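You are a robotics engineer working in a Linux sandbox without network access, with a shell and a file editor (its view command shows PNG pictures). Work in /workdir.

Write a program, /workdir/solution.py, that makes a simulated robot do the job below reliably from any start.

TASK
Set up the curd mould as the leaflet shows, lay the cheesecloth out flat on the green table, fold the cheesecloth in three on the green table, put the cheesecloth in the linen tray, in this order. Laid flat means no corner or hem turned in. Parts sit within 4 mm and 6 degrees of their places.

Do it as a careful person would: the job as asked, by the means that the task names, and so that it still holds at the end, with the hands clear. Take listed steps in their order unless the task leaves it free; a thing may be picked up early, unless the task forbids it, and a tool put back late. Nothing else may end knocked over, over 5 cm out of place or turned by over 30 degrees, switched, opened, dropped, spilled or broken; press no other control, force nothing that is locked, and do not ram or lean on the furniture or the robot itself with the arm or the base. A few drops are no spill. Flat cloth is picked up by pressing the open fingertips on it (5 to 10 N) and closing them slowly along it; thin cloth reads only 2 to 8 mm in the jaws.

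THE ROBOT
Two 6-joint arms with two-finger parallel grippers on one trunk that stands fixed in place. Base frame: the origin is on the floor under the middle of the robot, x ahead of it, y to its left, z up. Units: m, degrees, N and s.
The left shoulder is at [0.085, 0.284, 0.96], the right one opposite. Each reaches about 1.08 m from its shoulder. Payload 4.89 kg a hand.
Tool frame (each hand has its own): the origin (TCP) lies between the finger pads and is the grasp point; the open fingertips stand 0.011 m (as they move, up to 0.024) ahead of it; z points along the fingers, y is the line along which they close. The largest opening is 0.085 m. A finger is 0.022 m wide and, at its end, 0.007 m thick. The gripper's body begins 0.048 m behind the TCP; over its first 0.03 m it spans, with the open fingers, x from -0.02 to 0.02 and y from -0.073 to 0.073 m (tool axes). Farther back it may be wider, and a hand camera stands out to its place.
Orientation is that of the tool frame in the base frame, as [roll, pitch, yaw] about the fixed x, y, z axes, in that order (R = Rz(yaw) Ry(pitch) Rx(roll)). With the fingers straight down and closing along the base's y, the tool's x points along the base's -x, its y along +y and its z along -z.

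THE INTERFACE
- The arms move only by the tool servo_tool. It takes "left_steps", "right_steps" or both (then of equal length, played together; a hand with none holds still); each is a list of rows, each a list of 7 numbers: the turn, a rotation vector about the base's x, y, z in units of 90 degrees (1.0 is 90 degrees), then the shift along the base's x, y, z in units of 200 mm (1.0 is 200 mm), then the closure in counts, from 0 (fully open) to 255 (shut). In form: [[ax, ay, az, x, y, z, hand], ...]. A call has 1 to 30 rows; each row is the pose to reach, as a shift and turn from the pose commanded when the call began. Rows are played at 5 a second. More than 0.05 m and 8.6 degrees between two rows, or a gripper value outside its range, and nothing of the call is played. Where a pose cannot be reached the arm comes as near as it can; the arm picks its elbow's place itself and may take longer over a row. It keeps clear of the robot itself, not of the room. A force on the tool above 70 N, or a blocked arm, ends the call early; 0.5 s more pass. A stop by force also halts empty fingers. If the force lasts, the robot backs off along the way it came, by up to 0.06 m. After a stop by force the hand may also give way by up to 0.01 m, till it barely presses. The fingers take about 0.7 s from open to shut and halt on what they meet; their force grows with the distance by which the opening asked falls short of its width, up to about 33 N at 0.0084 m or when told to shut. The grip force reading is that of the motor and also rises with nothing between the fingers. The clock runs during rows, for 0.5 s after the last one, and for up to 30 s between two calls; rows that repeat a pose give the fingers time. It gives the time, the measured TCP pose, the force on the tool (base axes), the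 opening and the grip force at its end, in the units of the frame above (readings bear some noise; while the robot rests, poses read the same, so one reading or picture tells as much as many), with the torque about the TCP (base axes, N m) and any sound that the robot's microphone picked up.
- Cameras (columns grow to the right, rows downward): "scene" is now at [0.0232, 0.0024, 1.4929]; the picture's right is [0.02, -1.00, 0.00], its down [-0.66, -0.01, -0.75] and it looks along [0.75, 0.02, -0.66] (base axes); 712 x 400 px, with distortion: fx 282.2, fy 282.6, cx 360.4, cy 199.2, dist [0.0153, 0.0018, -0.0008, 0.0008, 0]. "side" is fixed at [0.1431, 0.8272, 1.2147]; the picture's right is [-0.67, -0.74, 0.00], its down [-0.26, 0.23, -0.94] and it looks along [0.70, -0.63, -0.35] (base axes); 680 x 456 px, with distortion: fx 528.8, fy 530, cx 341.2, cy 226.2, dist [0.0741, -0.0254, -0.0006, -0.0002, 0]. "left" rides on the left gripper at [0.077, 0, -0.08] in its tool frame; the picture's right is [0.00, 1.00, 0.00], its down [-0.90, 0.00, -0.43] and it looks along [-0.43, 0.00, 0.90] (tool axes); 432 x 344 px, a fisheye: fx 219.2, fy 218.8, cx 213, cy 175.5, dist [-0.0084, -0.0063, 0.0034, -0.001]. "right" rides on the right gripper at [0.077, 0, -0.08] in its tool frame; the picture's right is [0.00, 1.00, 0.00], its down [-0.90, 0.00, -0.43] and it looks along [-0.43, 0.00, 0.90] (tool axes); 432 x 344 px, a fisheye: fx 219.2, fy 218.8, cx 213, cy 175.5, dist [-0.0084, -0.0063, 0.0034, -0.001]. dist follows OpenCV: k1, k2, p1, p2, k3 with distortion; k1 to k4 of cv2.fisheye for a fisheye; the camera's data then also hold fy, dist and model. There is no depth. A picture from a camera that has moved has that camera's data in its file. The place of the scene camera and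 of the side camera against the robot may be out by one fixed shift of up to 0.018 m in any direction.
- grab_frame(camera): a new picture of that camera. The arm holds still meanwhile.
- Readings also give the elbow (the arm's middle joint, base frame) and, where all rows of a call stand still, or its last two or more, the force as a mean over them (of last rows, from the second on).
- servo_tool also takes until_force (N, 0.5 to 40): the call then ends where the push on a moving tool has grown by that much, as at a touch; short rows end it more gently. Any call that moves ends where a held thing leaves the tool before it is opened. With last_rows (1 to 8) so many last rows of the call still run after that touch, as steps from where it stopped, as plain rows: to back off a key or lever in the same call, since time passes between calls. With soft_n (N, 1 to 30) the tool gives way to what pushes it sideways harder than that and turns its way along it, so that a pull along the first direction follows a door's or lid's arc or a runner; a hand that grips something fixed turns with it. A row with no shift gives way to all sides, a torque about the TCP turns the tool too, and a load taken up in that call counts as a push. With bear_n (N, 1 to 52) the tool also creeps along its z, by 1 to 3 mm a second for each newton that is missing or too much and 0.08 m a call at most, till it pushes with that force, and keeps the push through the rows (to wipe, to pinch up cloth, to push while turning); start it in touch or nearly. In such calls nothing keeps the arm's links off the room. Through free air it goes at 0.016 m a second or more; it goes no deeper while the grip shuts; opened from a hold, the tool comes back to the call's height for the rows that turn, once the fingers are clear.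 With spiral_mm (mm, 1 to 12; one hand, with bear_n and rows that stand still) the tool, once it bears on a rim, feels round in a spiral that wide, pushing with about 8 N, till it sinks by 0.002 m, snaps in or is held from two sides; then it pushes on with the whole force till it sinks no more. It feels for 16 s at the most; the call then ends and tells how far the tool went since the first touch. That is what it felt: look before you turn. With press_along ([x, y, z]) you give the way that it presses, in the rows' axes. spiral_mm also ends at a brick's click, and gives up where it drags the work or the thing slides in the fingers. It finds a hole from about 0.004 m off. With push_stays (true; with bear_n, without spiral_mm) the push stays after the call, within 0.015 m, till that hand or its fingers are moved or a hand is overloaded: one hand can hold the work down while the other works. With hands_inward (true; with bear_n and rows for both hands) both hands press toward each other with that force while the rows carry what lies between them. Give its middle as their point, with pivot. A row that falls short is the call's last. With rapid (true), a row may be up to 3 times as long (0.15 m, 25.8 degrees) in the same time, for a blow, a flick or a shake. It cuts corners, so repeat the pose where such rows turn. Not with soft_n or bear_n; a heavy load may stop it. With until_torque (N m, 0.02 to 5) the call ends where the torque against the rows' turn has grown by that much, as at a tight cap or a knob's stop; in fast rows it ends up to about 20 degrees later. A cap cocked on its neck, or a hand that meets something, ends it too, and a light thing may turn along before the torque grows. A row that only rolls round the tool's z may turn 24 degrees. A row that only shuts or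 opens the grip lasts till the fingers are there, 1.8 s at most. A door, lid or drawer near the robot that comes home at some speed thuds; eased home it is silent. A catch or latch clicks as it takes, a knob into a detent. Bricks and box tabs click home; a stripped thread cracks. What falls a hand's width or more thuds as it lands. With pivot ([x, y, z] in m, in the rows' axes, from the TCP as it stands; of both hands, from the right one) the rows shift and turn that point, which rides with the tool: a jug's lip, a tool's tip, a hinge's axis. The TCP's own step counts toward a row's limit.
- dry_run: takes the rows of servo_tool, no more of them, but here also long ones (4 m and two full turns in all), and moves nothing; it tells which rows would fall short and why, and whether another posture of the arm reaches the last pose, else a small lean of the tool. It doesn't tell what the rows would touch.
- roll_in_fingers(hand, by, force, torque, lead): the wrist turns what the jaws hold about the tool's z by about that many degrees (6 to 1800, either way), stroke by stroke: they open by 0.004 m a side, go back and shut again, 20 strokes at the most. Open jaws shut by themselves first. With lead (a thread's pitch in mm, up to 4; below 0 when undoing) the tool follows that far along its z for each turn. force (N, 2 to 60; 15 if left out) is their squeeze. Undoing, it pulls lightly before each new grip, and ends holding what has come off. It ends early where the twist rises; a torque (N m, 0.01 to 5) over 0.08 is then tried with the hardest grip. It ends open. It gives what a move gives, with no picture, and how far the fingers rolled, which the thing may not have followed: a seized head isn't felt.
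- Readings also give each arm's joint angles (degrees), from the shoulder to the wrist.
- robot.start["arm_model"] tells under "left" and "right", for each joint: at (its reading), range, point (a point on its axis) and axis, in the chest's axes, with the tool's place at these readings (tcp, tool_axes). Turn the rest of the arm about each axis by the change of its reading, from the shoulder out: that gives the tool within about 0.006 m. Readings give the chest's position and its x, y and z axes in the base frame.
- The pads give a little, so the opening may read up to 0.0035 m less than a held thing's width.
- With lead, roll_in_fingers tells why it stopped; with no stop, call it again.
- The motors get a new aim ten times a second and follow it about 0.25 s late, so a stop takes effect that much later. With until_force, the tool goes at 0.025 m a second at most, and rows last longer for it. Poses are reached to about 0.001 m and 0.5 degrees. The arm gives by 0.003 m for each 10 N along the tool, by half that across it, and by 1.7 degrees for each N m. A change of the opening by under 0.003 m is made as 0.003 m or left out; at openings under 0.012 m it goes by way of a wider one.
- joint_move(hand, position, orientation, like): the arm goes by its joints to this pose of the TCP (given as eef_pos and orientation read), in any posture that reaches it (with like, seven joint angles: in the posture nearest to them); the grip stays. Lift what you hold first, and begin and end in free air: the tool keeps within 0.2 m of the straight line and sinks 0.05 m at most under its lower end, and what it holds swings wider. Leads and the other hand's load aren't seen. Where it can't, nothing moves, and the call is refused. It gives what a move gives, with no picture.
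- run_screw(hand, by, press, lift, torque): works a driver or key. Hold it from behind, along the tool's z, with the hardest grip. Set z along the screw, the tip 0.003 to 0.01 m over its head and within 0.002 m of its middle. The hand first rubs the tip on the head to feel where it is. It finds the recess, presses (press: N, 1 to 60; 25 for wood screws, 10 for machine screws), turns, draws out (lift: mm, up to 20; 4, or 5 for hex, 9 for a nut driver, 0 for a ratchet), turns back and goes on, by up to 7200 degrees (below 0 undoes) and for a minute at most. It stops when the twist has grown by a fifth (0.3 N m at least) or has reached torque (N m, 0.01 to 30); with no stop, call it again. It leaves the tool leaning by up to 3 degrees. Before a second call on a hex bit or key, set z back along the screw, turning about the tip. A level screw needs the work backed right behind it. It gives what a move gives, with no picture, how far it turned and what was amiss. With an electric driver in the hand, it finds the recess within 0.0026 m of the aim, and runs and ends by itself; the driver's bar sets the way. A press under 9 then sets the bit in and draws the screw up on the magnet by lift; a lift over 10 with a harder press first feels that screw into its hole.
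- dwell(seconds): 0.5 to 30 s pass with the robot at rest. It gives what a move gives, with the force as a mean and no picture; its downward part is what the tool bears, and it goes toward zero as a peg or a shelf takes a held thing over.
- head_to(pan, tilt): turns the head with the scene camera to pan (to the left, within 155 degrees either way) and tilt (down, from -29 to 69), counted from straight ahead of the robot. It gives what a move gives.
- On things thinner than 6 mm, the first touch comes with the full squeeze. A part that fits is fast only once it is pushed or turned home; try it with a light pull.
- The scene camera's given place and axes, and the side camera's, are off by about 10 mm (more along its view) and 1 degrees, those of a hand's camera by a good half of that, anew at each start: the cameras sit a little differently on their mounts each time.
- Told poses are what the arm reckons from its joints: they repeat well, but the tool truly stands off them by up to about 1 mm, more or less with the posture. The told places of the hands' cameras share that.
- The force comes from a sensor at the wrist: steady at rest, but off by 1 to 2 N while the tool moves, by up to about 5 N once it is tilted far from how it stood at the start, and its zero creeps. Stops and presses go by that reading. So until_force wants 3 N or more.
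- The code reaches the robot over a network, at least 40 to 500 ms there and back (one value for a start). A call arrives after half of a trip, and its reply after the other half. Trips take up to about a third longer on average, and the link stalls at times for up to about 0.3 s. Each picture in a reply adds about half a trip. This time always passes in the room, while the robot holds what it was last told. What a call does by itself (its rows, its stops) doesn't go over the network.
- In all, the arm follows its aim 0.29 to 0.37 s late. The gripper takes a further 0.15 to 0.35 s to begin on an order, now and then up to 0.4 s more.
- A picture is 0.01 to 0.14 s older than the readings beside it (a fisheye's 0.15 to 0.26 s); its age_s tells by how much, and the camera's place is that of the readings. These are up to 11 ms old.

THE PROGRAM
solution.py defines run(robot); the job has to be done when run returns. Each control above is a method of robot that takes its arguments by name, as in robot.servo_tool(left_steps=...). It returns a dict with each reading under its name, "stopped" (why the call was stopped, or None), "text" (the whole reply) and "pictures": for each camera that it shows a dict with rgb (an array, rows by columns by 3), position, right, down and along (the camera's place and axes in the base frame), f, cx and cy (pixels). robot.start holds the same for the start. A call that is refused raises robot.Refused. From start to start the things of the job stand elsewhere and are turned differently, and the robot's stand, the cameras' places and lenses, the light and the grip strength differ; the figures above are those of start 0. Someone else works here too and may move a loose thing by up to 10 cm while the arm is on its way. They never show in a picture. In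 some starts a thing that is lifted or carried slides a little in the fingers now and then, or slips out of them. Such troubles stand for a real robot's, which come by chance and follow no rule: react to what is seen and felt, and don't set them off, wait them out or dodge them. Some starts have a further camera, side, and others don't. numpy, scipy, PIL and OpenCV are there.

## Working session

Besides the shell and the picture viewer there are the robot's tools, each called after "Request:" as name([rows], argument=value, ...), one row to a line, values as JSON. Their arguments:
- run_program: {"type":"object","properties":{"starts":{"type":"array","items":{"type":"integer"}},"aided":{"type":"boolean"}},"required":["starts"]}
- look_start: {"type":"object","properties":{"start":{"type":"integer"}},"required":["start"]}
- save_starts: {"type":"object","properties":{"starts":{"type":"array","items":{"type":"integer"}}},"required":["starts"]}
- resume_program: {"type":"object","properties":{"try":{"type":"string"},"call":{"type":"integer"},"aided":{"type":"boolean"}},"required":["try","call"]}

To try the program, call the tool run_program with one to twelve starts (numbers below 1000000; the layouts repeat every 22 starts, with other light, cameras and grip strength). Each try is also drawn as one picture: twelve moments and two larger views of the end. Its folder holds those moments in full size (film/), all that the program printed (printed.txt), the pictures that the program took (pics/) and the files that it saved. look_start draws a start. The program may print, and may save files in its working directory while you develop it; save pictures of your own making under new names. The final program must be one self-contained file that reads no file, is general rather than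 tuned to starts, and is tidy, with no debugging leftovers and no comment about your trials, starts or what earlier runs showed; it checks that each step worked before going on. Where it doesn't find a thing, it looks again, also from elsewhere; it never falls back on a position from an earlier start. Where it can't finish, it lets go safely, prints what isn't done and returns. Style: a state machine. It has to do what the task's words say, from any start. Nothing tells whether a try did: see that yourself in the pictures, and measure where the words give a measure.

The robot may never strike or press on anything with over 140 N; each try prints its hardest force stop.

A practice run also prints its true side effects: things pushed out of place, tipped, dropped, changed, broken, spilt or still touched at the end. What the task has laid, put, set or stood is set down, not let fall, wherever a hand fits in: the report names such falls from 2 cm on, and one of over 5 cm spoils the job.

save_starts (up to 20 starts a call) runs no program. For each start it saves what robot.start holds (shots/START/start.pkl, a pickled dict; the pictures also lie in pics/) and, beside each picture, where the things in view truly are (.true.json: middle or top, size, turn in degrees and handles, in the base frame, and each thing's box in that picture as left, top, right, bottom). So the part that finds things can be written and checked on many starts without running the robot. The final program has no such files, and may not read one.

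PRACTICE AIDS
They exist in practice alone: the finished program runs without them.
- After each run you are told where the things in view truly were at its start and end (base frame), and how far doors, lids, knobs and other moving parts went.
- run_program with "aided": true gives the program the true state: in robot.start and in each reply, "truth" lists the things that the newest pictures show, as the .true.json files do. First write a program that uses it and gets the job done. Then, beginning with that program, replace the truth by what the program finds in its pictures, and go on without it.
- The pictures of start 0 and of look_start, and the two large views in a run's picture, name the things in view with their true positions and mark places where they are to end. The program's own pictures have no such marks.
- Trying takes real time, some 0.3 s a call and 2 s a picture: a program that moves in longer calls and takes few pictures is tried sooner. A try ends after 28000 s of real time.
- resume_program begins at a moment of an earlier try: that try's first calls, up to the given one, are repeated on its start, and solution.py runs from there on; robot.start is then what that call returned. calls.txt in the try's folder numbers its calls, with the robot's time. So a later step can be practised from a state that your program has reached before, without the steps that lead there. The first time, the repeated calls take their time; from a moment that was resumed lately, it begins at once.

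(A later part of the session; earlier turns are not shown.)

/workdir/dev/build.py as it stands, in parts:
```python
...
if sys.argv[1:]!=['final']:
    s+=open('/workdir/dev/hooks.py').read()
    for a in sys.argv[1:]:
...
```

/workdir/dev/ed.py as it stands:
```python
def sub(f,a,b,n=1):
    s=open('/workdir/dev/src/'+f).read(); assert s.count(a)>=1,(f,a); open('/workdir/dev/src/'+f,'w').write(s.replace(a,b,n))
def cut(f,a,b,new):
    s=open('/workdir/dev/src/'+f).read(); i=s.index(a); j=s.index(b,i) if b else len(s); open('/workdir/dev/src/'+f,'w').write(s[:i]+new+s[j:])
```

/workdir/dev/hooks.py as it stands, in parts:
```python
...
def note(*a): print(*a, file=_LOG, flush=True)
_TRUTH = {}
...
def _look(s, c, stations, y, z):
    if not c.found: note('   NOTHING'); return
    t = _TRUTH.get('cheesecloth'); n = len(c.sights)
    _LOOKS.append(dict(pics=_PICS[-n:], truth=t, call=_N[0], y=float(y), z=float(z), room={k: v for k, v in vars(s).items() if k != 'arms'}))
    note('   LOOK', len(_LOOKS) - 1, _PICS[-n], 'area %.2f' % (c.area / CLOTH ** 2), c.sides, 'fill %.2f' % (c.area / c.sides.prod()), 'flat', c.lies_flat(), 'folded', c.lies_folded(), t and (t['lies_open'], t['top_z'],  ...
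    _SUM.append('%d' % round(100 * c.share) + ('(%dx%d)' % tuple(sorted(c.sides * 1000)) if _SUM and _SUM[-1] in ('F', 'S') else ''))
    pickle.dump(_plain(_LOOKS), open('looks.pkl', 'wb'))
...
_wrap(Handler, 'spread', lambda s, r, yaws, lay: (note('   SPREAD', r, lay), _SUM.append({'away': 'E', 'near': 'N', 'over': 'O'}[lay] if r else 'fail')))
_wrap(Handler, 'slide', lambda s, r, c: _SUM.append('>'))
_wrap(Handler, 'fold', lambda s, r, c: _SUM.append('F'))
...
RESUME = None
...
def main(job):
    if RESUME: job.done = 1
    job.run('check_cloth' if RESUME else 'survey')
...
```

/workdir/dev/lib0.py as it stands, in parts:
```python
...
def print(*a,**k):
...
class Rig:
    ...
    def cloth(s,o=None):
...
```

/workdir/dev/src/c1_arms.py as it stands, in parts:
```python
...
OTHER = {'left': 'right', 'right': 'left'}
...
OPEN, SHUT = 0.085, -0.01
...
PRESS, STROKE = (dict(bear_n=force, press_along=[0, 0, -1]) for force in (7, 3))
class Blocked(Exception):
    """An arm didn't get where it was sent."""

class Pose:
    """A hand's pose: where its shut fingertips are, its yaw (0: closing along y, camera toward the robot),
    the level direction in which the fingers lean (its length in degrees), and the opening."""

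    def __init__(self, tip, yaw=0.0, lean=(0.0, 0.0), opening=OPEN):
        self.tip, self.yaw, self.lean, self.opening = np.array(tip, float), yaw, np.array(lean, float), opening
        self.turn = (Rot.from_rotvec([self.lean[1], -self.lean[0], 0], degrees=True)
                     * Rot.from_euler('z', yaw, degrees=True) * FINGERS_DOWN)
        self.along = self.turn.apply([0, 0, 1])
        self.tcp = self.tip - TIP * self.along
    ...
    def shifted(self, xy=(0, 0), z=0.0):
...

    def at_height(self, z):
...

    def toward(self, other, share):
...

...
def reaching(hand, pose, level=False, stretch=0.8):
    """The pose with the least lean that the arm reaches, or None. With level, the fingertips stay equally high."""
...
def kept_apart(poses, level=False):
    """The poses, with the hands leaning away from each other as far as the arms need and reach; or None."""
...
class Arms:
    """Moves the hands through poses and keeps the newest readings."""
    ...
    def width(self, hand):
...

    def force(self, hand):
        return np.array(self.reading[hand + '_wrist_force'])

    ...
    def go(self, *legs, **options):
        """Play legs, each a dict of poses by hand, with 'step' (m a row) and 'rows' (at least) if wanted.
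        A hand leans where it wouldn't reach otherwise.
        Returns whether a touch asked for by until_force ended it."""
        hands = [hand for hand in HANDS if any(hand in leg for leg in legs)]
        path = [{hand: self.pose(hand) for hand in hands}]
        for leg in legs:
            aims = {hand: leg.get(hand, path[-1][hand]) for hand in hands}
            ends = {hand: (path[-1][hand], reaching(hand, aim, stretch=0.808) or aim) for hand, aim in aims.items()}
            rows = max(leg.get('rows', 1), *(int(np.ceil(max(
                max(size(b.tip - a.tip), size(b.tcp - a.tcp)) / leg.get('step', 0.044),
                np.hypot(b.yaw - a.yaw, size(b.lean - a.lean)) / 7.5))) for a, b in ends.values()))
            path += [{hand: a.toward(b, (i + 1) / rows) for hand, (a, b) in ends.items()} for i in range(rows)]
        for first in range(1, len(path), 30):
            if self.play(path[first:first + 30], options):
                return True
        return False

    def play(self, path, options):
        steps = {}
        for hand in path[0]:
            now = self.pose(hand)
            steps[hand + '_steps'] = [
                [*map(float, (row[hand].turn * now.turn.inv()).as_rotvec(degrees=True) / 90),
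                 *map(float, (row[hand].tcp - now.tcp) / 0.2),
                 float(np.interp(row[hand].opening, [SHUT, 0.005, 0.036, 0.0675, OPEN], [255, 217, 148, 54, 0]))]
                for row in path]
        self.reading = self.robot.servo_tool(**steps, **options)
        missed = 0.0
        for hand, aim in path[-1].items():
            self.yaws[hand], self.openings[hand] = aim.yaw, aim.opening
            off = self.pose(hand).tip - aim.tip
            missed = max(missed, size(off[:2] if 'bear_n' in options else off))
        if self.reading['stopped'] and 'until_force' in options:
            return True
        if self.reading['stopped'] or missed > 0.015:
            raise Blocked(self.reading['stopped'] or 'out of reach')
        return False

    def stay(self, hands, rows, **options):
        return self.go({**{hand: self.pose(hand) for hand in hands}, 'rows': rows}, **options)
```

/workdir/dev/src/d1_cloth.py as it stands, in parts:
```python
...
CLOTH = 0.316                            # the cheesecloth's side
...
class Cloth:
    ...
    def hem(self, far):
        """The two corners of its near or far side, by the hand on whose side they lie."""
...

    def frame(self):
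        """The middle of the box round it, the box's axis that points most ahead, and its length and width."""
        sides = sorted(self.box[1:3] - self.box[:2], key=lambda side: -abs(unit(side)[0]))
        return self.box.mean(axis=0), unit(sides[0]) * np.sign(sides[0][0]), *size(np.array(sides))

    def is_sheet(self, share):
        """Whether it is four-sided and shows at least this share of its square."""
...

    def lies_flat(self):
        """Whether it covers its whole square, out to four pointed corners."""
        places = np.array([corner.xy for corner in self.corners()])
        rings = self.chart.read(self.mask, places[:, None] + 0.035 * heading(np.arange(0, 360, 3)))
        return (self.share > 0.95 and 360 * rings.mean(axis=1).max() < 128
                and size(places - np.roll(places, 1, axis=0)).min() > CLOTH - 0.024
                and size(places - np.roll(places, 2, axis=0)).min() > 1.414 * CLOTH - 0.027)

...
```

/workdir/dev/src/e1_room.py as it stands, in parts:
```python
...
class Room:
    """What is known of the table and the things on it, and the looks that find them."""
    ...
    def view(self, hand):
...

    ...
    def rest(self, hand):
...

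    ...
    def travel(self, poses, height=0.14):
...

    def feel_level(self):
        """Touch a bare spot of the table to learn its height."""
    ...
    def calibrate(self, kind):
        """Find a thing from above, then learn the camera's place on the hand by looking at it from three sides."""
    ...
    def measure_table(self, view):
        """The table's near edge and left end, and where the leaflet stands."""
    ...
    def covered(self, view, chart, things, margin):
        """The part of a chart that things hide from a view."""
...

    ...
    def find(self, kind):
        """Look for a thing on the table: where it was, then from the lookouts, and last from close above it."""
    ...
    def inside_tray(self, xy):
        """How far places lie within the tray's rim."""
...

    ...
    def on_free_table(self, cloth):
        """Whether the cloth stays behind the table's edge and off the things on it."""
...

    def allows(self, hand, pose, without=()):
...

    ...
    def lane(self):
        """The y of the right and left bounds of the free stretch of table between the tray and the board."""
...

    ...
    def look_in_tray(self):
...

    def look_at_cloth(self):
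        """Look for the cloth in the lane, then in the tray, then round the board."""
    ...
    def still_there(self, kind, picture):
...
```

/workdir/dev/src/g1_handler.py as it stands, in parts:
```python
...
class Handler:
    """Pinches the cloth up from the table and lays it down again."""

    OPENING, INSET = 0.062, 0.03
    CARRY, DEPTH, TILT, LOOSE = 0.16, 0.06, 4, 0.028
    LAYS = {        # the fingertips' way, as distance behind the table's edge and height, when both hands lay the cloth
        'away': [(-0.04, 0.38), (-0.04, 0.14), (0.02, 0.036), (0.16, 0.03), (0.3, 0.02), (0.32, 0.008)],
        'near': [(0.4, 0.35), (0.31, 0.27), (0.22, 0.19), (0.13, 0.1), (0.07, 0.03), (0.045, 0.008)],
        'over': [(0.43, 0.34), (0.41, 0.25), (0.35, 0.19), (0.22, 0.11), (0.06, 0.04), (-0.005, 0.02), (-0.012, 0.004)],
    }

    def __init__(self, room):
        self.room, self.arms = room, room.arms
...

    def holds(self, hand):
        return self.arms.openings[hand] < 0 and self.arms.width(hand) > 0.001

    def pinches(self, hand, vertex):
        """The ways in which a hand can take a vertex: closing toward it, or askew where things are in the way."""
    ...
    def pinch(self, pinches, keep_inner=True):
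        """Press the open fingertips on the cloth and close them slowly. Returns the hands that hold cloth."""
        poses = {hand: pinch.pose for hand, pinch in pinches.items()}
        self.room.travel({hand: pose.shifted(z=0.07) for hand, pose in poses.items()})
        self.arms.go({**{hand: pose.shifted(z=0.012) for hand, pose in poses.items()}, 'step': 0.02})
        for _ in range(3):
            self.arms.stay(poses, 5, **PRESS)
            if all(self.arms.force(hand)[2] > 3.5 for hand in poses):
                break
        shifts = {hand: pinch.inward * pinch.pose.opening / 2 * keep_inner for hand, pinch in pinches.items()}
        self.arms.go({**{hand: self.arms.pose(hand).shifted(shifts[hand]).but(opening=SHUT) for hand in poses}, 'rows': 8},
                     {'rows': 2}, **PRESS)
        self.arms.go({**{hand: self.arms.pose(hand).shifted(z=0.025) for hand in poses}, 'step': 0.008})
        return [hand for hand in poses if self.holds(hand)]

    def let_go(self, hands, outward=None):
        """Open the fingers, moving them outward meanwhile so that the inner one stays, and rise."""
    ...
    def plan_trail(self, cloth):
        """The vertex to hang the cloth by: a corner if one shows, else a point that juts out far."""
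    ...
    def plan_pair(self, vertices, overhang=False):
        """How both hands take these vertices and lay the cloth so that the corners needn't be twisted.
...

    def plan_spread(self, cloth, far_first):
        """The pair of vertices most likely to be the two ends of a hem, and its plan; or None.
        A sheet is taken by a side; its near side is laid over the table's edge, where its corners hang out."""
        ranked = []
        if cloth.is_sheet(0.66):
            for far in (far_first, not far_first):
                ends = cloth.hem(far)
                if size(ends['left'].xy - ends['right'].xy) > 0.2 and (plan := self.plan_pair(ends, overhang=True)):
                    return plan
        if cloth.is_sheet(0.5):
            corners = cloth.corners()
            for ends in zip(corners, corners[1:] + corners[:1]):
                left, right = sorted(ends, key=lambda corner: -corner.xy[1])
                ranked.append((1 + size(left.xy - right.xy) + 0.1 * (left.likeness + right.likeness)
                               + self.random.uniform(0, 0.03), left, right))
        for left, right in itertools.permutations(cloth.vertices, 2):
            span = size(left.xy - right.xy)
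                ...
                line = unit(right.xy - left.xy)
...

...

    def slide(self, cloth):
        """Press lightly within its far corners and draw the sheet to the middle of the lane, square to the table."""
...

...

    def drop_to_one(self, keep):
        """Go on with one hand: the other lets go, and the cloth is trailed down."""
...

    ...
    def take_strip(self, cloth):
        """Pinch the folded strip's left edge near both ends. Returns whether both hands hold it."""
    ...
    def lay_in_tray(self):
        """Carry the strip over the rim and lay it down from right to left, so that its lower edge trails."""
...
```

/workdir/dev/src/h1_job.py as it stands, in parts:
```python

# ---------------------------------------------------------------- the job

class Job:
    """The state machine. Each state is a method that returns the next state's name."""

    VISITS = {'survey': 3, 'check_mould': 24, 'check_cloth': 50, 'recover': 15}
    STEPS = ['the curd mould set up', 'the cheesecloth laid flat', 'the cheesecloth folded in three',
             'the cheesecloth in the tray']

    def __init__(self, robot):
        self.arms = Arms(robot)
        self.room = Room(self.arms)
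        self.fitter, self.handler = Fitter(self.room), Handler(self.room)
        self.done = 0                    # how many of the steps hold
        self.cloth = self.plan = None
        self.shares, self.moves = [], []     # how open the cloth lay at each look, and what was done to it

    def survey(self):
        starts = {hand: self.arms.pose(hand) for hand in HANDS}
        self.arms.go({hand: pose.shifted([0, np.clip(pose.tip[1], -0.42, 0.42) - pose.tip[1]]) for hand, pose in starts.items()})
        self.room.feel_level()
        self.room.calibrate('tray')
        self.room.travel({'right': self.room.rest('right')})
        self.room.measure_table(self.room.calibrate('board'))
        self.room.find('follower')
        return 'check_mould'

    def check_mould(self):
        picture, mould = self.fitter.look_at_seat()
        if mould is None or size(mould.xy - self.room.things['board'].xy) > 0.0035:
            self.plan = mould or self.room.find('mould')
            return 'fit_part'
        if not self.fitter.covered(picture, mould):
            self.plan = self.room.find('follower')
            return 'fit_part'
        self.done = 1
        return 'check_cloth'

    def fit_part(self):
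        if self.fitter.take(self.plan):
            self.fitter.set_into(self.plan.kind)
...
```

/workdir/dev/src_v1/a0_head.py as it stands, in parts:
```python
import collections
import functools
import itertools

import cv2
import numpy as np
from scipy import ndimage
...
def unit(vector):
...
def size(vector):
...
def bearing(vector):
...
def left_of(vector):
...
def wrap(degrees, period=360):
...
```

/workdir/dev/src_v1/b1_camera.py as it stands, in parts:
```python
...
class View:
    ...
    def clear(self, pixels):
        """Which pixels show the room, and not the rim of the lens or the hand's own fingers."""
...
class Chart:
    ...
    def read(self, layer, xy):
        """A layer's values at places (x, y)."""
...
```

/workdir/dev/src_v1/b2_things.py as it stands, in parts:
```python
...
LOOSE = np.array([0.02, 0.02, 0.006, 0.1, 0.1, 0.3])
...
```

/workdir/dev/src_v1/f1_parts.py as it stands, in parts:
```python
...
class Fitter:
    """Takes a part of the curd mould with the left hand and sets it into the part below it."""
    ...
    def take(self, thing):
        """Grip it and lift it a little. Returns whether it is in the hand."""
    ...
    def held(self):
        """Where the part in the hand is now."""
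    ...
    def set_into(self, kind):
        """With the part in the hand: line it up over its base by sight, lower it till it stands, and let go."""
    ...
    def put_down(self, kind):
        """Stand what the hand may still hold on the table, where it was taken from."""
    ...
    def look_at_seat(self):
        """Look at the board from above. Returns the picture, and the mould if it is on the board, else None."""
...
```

View /workdir/v/b.png

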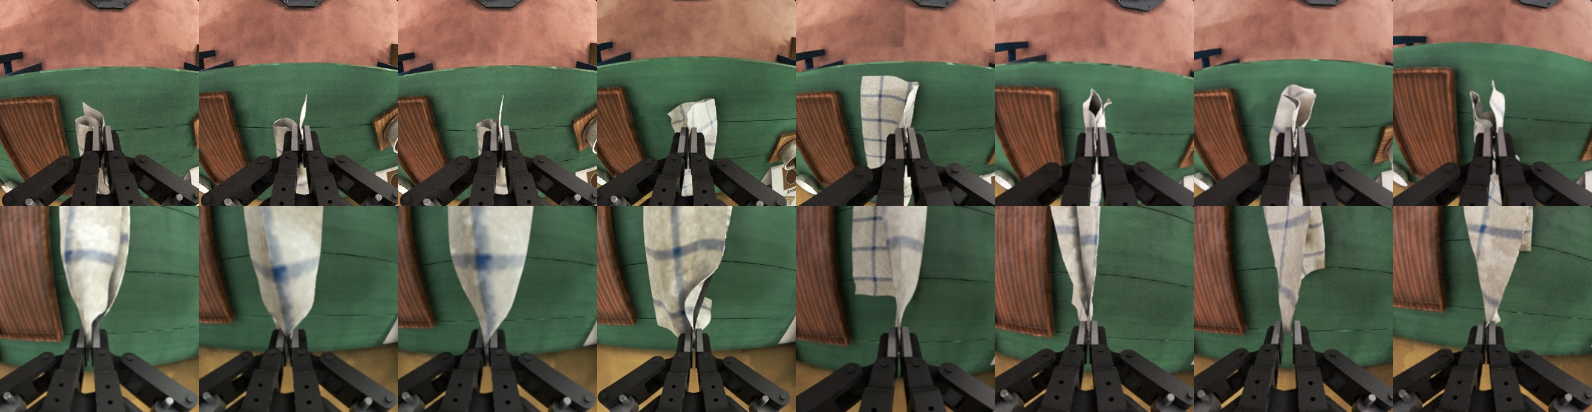

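```bash
cd /workdir; rm -rf dev/src_v2; cp -r dev/src dev/src_v2; cat > /tmp/e.py <<'E'
exec(open('/workdir/dev/ed.py').read())
sub('a0_head.py','import collections\nimport functools\nimport itertools\n','import collections\nimport contextlib\nimport functools\nimport itertools\nimport re\n')
sub('c1_arms.py','''class Pose:
''','''class Slipped(Blocked):
    """A hand lost what it held."""


class Pose:
''')
sub('c1_arms.py','''    def force(self, hand):''','''    def holds(self, hand):
        return self.openings[hand] < 0 and self.width(hand) > 0.001

    def force(self, hand):''')
cut('c1_arms.py','''        for first in range(1, len(path), 30):''','''    def stay(''','''        for first in range(1, len(path), 30):
            holding = [hand for hand in hands if self.holds(hand)]
            stopped, missed = self.play(path[first:first + 30], options)
            if 'left the tool' in stopped:
                if any(self.width(hand) <= 0.001 for hand in holding):
                    raise Slipped(stopped)
                row = re.search(r'row (\\d+)', stopped)
                return self.go(*path[min(first + (int(row[1]) if row else 29), len(path) - 1):], **options)
            if stopped and 'until_force' in options:
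                return True
            if stopped or missed > 0.015:
                raise Blocked(stopped or 'out of reach')
        return False

    def play(self, path, options):
        """Play rows of poses. Returns why they were stopped, if they were, and how far the hands fell short."""
        steps = {}
        for hand in path[0]:
            now = self.pose(hand)
            steps[hand + '_steps'] = [
                [*map(float, (row[hand].turn * now.turn.inv()).as_rotvec(degrees=True) / 90),
                 *map(float, (row[hand].tcp - now.tcp) / 0.2),
                 float(np.interp(row[hand].opening, [SHUT, 0.005, 0.036, 0.0675, OPEN], [255, 217, 148, 54, 0]))]
                for row in path]
        self.reading = self.robot.servo_tool(**steps, **options)
        stopped, missed = self.reading['stopped'] or '', 0.0
        for hand, aim in path[-1].items():
            self.yaws[hand] = aim.yaw
            self.openings[hand] = self.width(hand) if stopped and aim.opening != self.openings[hand] else aim.opening
            off = self.pose(hand).tip - aim.tip
            missed = max(missed, size(off[:2] if 'bear_n' in options else off))
        return stopped, missed

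''')
# cloth
cut('d1_cloth.py','    def frame(self):','    def frame(self):','''    def hems(self):
        """Its four sides, each as its corners by the hand that can bring them round to the front or the back."""
        corners = self.corners()
        for ends in zip(corners, corners[1:] + corners[:1]):
            inward = unit(self.middle - (ends[0].xy + ends[1].xy) / 2)
            leftward = left_of(inward) * (1 if inward[0] > -0.4 else -1)
            yield dict(zip(HANDS, sorted(ends, key=lambda corner: -corner.xy @ leftward)))

''')
cut('d1_cloth.py','    def lies_flat(self):',None,'''    def lies_flat(self, slack=0.0):
        """Whether it covers its whole square, and no corner falls short of its place by more than a slight curl."""
        reach = min(size(corner.xy - self.middle) for corner in self.corners())
        return self.share > 0.96 - slack and reach > 0.638 * CLOTH - slack

    def lies_folded(self):
        """Whether it is a tidy strip, a third as wide as it is long."""
        return (0.29 < self.sides.min() / CLOTH < 0.403 and abs(self.sides.max() - CLOTH) < 0.03
                and 0.28 < self.share < 0.39 and self.area > 0.8 * self.sides.prod())
''')
# handler
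sub('g1_handler.py','''    def holds(self, hand):
        return self.arms.openings[hand] < 0 and self.arms.width(hand) > 0.001

''','')
s=open('/workdir/dev/src/g1_handler.py').read().replace('self.holds','self.arms.holds'); open('/workdir/dev/src/g1_handler.py','w').write(s)
sub('g1_handler.py','CARRY, DEPTH, TILT, LOOSE = 0.16, 0.06, 4, 0.028','CARRY, DEPTH, TILT, LOOSE = 0.157, 0.066, 0, 0.028')
sub('g1_handler.py','''                     {'rows': 2}, **PRESS)
        self.arms.go({**{hand: self.arms.pose(hand).shifted(z=0.025) for hand in poses}, 'step': 0.008})
''','''                     {'rows': 4}, **PRESS)
        with contextlib.suppress(Slipped):
            self.arms.go({**{hand: self.arms.pose(hand).shifted(z=0.025) for hand in poses}, 'step': 0.008})
''')
cut('g1_handler.py','    def plan_spread(','        for left, right in itertools.permutations','''    def hem_merit(self, ends):
        """A side is the likelier to be a true hem the longer it is and the more its ends look like corners."""
        left, right = ends.values()
        far = (left.inward + right.inward)[0] < -0.5
        return (min(size(left.xy - right.xy), 0.3) + 0.02 * (left.likeness + right.likeness - far)
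                + self.random.uniform(0, 0.03))

    def plan_spread(self, cloth):
        """The pair of vertices most likely to be the two ends of a hem, and its plan; or None.
        A sheet is taken by a side, which is laid over the table's edge, where its corners hang out."""
        if cloth.is_sheet(0.5):
            for ends in sorted(cloth.hems(), key=self.hem_merit, reverse=True):
                if size(ends['left'].xy - ends['right'].xy) > 0.2 and (plan := self.plan_pair(ends, cloth.is_sheet(0.66))):
                    return plan
        ranked = []
''')
cut('g1_handler.py','    def slide(','    def drop_to_one(','''    def plan_slide(self, cloth):
        """The poses on its far corners from which and to which the sheet is drawn, to lie square in the lane; or None."""
        room = self.room
        middle, along, length, _ = cloth.frame()
        for inset in (0.03, 0.06):
            starts, aims = {}, {}
            for hand, corner in cloth.hem(far=True).items():
                spot, yaw = corner.xy + inset * corner.inward, wrap(bearing(corner.inward) + 90, 180)
                ahead, aside = (spot - middle) @ along - length / 2, (spot - middle) @ left_of(along)
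                aim = [room.edge + CLOTH + 0.03 + ahead, np.mean(room.lane()) + aside]
                starts[hand], aims[hand] = (reaching(hand, Pose([*xy, room.level], turned, opening=0.04), level=True)
                                            for xy, turned in ((spot, yaw), (aim, yaw - bearing(along))))
            ends = [None not in poses.values() and kept_apart(poses, level=True) for poses in (starts, aims)]
            if all(ends) and all(room.allows(hand, ends[0][hand].toward(ends[1][hand], share))
                                 for hand in HANDS for share in np.linspace(0, 1, 8)):
                return ends
        return None

    def slide(self, starts, aims):
        """Press lightly on the sheet and draw it over the table."""
        self.room.travel({hand: pose.shifted(z=0.05) for hand, pose in starts.items()})
        self.arms.go({**{hand: pose.shifted(z=0.006) for hand, pose in starts.items()}, 'step': 0.015})
        self.arms.stay(HANDS, 5, **STROKE)
        self.arms.go({**{hand: aims[hand].at_height(self.arms.pose(hand).tip[2]) for hand in HANDS}, 'step': 0.012}, **STROKE)
        self.arms.go({hand: self.arms.pose(hand).shifted(z=0.06) for hand in HANDS})

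    def give_up(self):
        """Lay down whatever cloth the hands still hold."""
        holding = {hand: self.arms.pose(hand) for hand in HANDS if self.arms.holds(hand)}
        if any(pose.tip[2] > self.room.level + 0.1 for pose in holding.values()):
            self.drop_to_one(max(holding, key=lambda hand: holding[hand].tip[2]))
        elif holding:
            self.arms.go({**{hand: self.room.toward(hand, pose, pose.at_height(self.room.level + 0.015))
                             for hand, pose in holding.items()}, 'step': 0.015})
            self.let_go(list(holding))

''')
open('/workdir/dev/src/h1_job.py','w').write('''
# ---------------------------------------------------------------- the job

class Job:
    """The state machine. Each state is a method that returns the next state's name."""

    VISITS = {'survey': 3, 'check_mould': 24, 'check_cloth': 110, 'recover': 20}
    CLOTH_STEPS = ['the cheesecloth laid flat', 'the cheesecloth folded in three', 'the cheesecloth in the tray']

    def __init__(self, robot):
        self.arms = Arms(robot)
        self.room = Room(self.arms)
        self.fitter, self.handler = Fitter(self.room), Handler(self.room)
        self.mould_set = False
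        self.done = 0                    # how many of the cloth's steps hold
        self.part = self.cloth = self.plan = None
        self.shares = []                 # how open the cloth lay before each try to spread it
        self.near_misses = 0             # how often it lay open but for a corner
        self.just_slid = False

    def survey(self):
        starts = {hand: self.arms.pose(hand) for hand in HANDS}
        self.arms.go({hand: pose.shifted([0, np.clip(pose.tip[1], -0.42, 0.42) - pose.tip[1]]) for hand, pose in starts.items()})
        self.room.feel_level()
        self.room.calibrate('tray')
        self.room.travel({'right': self.room.rest('right')})
        self.room.measure_table(self.room.calibrate('board'))
        self.room.find('follower')
        return 'check_mould'

    def check_mould(self):
        self.mould_set = False
        picture, mould = self.fitter.look_at_seat()
        if mould is None or size(mould.xy - self.room.things['board'].xy) > 0.0035:
            self.part = mould or self.room.find('mould')
            return 'fit_part'
        if not self.fitter.covered(picture, mould):
            self.part = self.room.find('follower')
            return 'fit_part'
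        self.mould_set = True
        return 'finish' if self.done == 3 else 'check_cloth'

    def fit_part(self):
        if self.fitter.take(self.part):
            self.fitter.set_into(self.part.kind)
        return 'check_mould'

    def check_cloth(self):
        self.done = 0
        self.cloth = cloth = self.room.look_at_cloth()
        just_slid, self.just_slid = self.just_slid, False
        if self.room.on_free_table(cloth):
            if cloth.lies_flat(slack=np.clip(0.002 * (self.near_misses - 6), 0, 0.02)):
                self.done = 1
                return 'fold'
            self.near_misses += cloth.share > 0.93
        elif cloth.is_sheet(0.55) and not just_slid and (plan := self.handler.plan_slide(cloth)):
            self.plan = plan
            return 'slide'
        self.shares.append(cloth.share)
        stuck = len(self.shares) > 3 and max(self.shares[-3:]) < min(self.shares[-4] + 0.05, 0.8)
        self.plan = None if stuck else self.handler.plan_spread(cloth)
        return 'spread' if self.plan else 'trail'

    def trail(self):
        self.shares.clear()
        pinches = self.handler.plan_trail(self.cloth)
        hand, = pinches
        self.room.travel({OTHER[hand]: self.room.rest(OTHER[hand])})
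        if self.handler.pinch(pinches):
            self.handler.trail(hand)
        else:
            self.handler.let_go([hand])
        return 'check_cloth'

    def spread(self):
        pinches, yaws, lay = self.plan
        if len(self.handler.pinch(pinches)) < 2:
            self.handler.let_go(HANDS)
        elif not self.handler.spread(yaws, lay):
            self.handler.give_up()
        return 'check_cloth'

    def slide(self):
        self.just_slid = True
        self.handler.slide(*self.plan)
        return 'check_cloth'

    def fold(self):
        self.shares.clear()
        return 'check_fold' if self.handler.fold(self.cloth) else 'check_cloth'

    def check_fold(self):
        self.cloth = self.room.look_at_cloth()
        if not self.cloth.lies_folded():
            return 'check_cloth'
        self.done = 2
        return 'stow'

    def stow(self):
        if not self.room.still_there('tray', self.cloth.sights[-1].view.picture):
            self.room.travel({'left': self.room.rest('left')})
            self.room.find('tray')
        if not self.handler.take_strip(self.cloth):
            self.handler.let_go(HANDS)
            return 'check_fold'
        self.handler.lay_in_tray()
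        return 'check_tray'

    def check_tray(self):
        self.cloth = self.room.look_in_tray()
        if not (self.cloth.found and self.cloth.lies_folded() and self.room.inside_tray(self.cloth.points).min() > -0.002):
            return 'check_cloth'
        self.done = 3
        self.room.travel({'right': self.room.rest('right')})
        return 'check_mould'

    def recover(self):
        """After a stop, a slip or a vain search: set down what the hands hold and look again."""
        self.set_down()
        if self.room.edge is None:
            return 'survey'
        return 'check_cloth' if self.mould_set else 'check_mould'

    def set_down(self):
        if self.mould_set:
            self.handler.give_up()
        elif self.part:
            self.fitter.put_down(self.part.kind)
        self.room.travel({hand: self.room.rest(hand) for hand in HANDS})

    def finish(self):
        for step in ['the curd mould set up'] * (not self.mould_set) + self.CLOTH_STEPS[self.done:]:
            print('Not done:', step)
        self.set_down()

    def run(self, state='survey'):
        visits = collections.Counter()
        while state:
            visits[state] += 1
            if visits[state] > self.VISITS.get(state, 99):
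                state = 'finish'
            try:
                state = getattr(self, state)()
            except (Blocked, Missing, self.arms.robot.Refused) as trouble:
                print(f'Trouble in {state}: {trouble}')
                state = None if state == 'finish' else 'recover'


def run(robot):
    Job(robot).run()
''')
h=open('/workdir/dev/hooks.py').read()
h=h.replace("lambda s, r, c: _SUM.append('>')","lambda s, r, *a: _SUM.append('>')").replace("if RESUME: job.done = 1","if RESUME: job.mould_set = True")
h=h.replace("'flat', c.lies_flat(),","'flat', c.lies_flat(), np.int32([1000 * size(q.xy - c.middle) for q in c.corners()]),")
open('/workdir/dev/hooks.py','w').write(h)
E
python /tmp/e.py; cat dev/src/b2_things.py; python dev/build.py final && echo ok
```

```text
# ---------------------------------------------------------------- rigid things

def circle(radius, z):
    return np.c_[radius * heading(np.arange(0, 360, 10)), np.full(36, z)]


def block(length, width, low, high):
    return np.array([[x * length / 2, y * width / 2, z] for x in (-1, 1) for y in (-1, 1) for z in (low, high)])


SHAPES = {                               # convex bodies as they show in a picture, standing on z = 0
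    'board': block(0.131, 0.131, 0.003, 0.018),
    'mould': np.r_[circle(0.0395, 0.002), circle(0.0472, 0.059)],
    'follower': np.r_[circle(0.039, 0.011), circle(0.039, 0.013)],
    'tray': block(0.40, 0.211, 0.004, 0.028),
}


class Thing:
    """A rigid thing: its kind, the middle of its foot, its turn, and the share of its outline that was seen."""

    def __init__(self, kind, foot, turn=Rot.identity(), seen=0.0):
        self.kind, self.foot, self.turn, self.seen = kind, np.array(foot, float), turn, seen
        self.xy = self.foot[:2]
        self.yaw = bearing(turn.apply([1, 0, 0]))
        self.up = turn.apply([0, 0, 1])
        self.tilt = np.degrees(np.arccos(min(self.up[2], 1.0)))

    def moved(self, change):
        """Shifted by change[:3] and turned about its foot by the rotation vector change[3:6]."""
        return Thing(self.kind, self.foot + change[:3], Rot.from_rotvec(change[3:6]) * self.turn)

    def placed(self, local):
        return self.foot + self.turn.apply(local)

    def outline(self, view):
        """Points of its outline in a view (in its own axes), and the outward normals in the picture."""
        shape = SHAPES[self.kind]
        flat = view.on_level(self.placed(shape), view.place[2] - 0.2)[:, :2]
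        hull = shape[cv2.convexHull((flat * 1000).astype(np.float32), returnPoints=False)[:, 0]]
        points, along = [], []
        for a, b in zip(hull, np.roll(hull, -1, axis=0)):
            count = max(1, int(size(b - a) / 0.007)) if self.kind != 'mould' or a[2] == b[2] else 0
            points += [a + (b - a) * (i + 0.5) / count for i in range(count)]
            along += [unit(b - a) * 0.001] * count
        points = np.array(points)
        pixels = view.project(self.placed(points))
        normals = left_of(unit(view.project(self.placed(points + along)) - pixels))
        outward = np.sign(np.sum(normals * (pixels - pixels.mean(axis=0))))
        return points, normals * outward

    def edges(self, view, reach):
        """The picture's edges within so many pixels of its outline: own points, pixels, normals, share found."""
        points, normals = self.outline(view)
        pixels = view.project(self.placed(points))
        steps = np.arange(-reach - 3, reach + 3.1, 0.5)
        across = pixels[:, None] + normals[:, None] * steps[:, None]
        colours = ndimage.gaussian_filter1d(view.colours(across), 1.5, axis=1)
        if self.kind == 'mould':
            signal = colours[..., 2]
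            fits = (signal[:, :-12] > 1.5 * signal[:, 12:]) & (view.not_table(colours[:, :-12]) > 0.15)
        else:
            signal = colours[..., 0] - (1.0 if view.picture.get('shut') else view.green[0]) * colours[..., 1]
            hue = view.not_table(colours)
            fits = (hue[:, :-12] > 0.5) & (hue[:, 12:] < (0.42 if view.picture.get('shut') else 0.2))
        fall = -np.gradient(signal, axis=1)
        best = 6 + np.argmax(fall[:, 6:-6] * fits, axis=1)
        rows = np.arange(len(points))
        near = best[:, None] + np.arange(-3, 4)
        weights = np.maximum(fall[rows[:, None], near], 0) ** 2 + 1e-9
        offsets = (steps[near] * weights).sum(axis=1) / weights.sum(axis=1)
        in_view = view.clear(across).all(axis=1)
        found = fits[rows, best - 6] & in_view
        close = np.abs(offsets) < max(1.5, 0.3 / size(self.foot - view.place))
        return (points[found], (pixels + normals * offsets[:, None])[found], normals[found],
                np.sum(found & close) / max(in_view.sum(), len(points) / 2))


STANDING = np.array([0.05, 0.05, 1e-4, 1e-3, 1e-3, 0.3])      # how far a fit may shift and turn a thing
LOOSE = np.array([0.02, 0.02, 0.006, 0.1, 0.1, 0.3])
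MOUNT_PLAY = np.array([0.009, 0.009, 0.009, 0.005, 0.005, 0.009])


def fit_outline(thing, pictures, mount_error, play=STANDING, calibrate=False):
    """Move a thing till its outline matches the pictures; with calibrate, the camera on its mount too."""
    guess = np.r_[np.zeros(7), mount_error if calibrate else []]

    def unpack(guess):
        error = guess[7:] if calibrate else mount_error
        return thing.moved(guess[:6]), [View(picture, error) for picture in pictures], error

    def misses(guess, edges):
        moved, views, error = unpack(guess)
        out = [guess[:6] / play, guess[6:7] / 0.0003, error / MOUNT_PLAY]
        for view, (points, pixels, normals, _) in zip(views, edges):
            if len(points):
                out.append(((view.project(moved.placed(points)) - pixels) * normals).sum(axis=1) + 1000 * guess[6])
        return np.concatenate(out)

    for reach in (14, 8, 4, 3):
        moved, views, _ = unpack(guess)
        edges = [moved.edges(view, reach) for view in views]
        guess = least_squares(misses, guess, args=(edges,), loss='cauchy', f_scale=reach / 4, x_scale='jac',
                              max_nfev=20).x
    moved, views, error = unpack(guess)
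    moved.seen = min(moved.edges(view, 3)[3] for view in views)
    return moved, error


def colour_layers(view, chart):
    """Where a chart shows bare table, wood and white, and where it is in view."""
    colours, seen = view.sample(chart.points)
    hue, blue = view.not_table(colours), colours[..., 2] / colours[..., 1] - view.green[2]
    table = seen & (np.abs(hue) < 0.15) & (np.abs(blue) < 0.14)
    return table, seen & (hue > 0.55), seen & (hue > 0.15) & (hue < 0.55) & (blue > 0.03), seen


def guesses(kind, view, level, count=3):
    """The likeliest places of a thing: its colour within its footprint, and green table all round."""
    shape = SHAPES[kind]
    x, y = view.place[:2]
    chart = Chart(x - 0.4, x + 0.5, y - 0.5, y + 0.5, level + shape[:, 2].mean(), 0.005)
    table, wood, white, seen = colour_layers(view, chart)
    inner, outer = ((layer + 0.5 * ~seen).astype(np.float32) for layer in (white if kind == 'mould' else wood, table))
    half = np.abs(shape[:, :2]).max(axis=0)
    span = np.arange(-(size(half) // chart.step) - 6, size(half) // chart.step + 7) * chart.step
    grid = np.dstack(np.meshgrid(span, span, indexing='ij'))
    yaws = {'board': np.arange(0, 90, 7.5), 'tray': np.arange(-90, 90, 4.0)}.get(kind, [0.0])
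    scores = []
    for yaw in yaws:
        local = np.abs(np.dstack([grid @ heading(yaw), grid @ heading(yaw + 90)]))
        beyond = (local - half).max(axis=2) if len(yaws) > 1 else size(local) - half[0]
        inside, around = beyond < -0.003, (beyond > 0.006) & (beyond < 0.025)
        scores.append(cv2.filter2D(inner, -1, inside / inside.sum()) + cv2.filter2D(outer, -1, around / around.sum()))
    best = np.max(scores, axis=0)
    peaks = np.argwhere((best == ndimage.maximum_filter(best, 9)) & (best > 1.45))
    peaks = sorted(peaks, key=lambda peak: -best[tuple(peak)])[:count]
    return [Thing(kind, [*chart.xy[i, j], level],
                  Rot.from_euler('z', yaws[int(np.argmax([score[i, j] for score in scores]))], degrees=True))
            for i, j in peaks]


def spot(kind, picture, mount_error, level):
    """The thing of this kind that stands on the table in a picture, or None."""
    fits = [fit_outline(guess, [picture], mount_error)[0] for guess in guesses(kind, View(picture, mount_error), level)]
    return max((fit for fit in fits if fit.seen > 0.62), key=lambda fit: fit.seen, default=None)
ok
```

```bash
cd /workdir; python - <<'E'
exec(open('/workdir/dev/ed.py').read())
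sub('c1_arms.py','''            self.yaws[hand] = aim.yaw
            self.openings[hand] = self.width(hand) if stopped and aim.opening != self.openings[hand] else aim.opening
''','''            cut_short = stopped and abs(aim.opening - self.openings[hand]) > 0.005
            self.yaws[hand], self.openings[hand] = aim.yaw, self.width(hand) if cut_short else aim.opening
''')
E
cat > dev/x8.py <<'E'
_R = np.random.default_rng(START); _stow, _check, _merit, _ct = Job.stow, Job.check_cloth, Handler.hem_merit, Job.check_tray
SOFT, HARD = 2600, 4000
def _tidy(job):
    if 'cheesecloth' not in _TRUTH: return
    m, along, L, W = job.cloth.frame(); T = np.array(_TRUTH['cheesecloth']['own_corners'])
    v = np.sort((T[:, :2] - m) @ left_of(along))
    note('   STRIP L %.3f W %.3f hems %s z %s top %.3f' % (L, W, np.int32(1000 * np.r_[v[:2] + W / 2, W / 2 - v[2:]]), np.int32(1000 * T[:, 2] - 740), _TRUTH['cheesecloth']['top_z']))
def merit(H, ends):
    left, right = ends.values()
    if H.share > 0.955: return _R.random() - ((left.inward + right.inward)[0] < -0.5)
    return _merit(H, ends)
_ps = Handler.plan_spread
def ps(H, cloth): H.share = cloth.share; return _ps(H, cloth)
def stow(job):
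    H = job.handler; _tidy(job)
    H.DEPTH, H.TILT = _R.choice([0.06, 0.072]), _R.choice([0, -3])
    note('TRIAL', len(_LOOKS), H.DEPTH, H.TILT)
    return _stow(job)
def check(job): return 'finish' if time.time() - _T0 > HARD else _check(job)
def ct(job):
    r = _ct(job)
    if job.cloth.found: _tidy(job)
    if job.done == 3:
        _SUM.append('OK@%d' % (time.time() - _T0))
        if time.time() - _T0 < SOFT: job.near_misses = 0; return 'check_cloth'
    return r
Job.stow, Job.check_cloth, Job.check_tray, Handler.hem_merit, Handler.plan_spread = stow, check, ct, merit, ps
E
python dev/build.py x8.py
```

```text
(no output)
```

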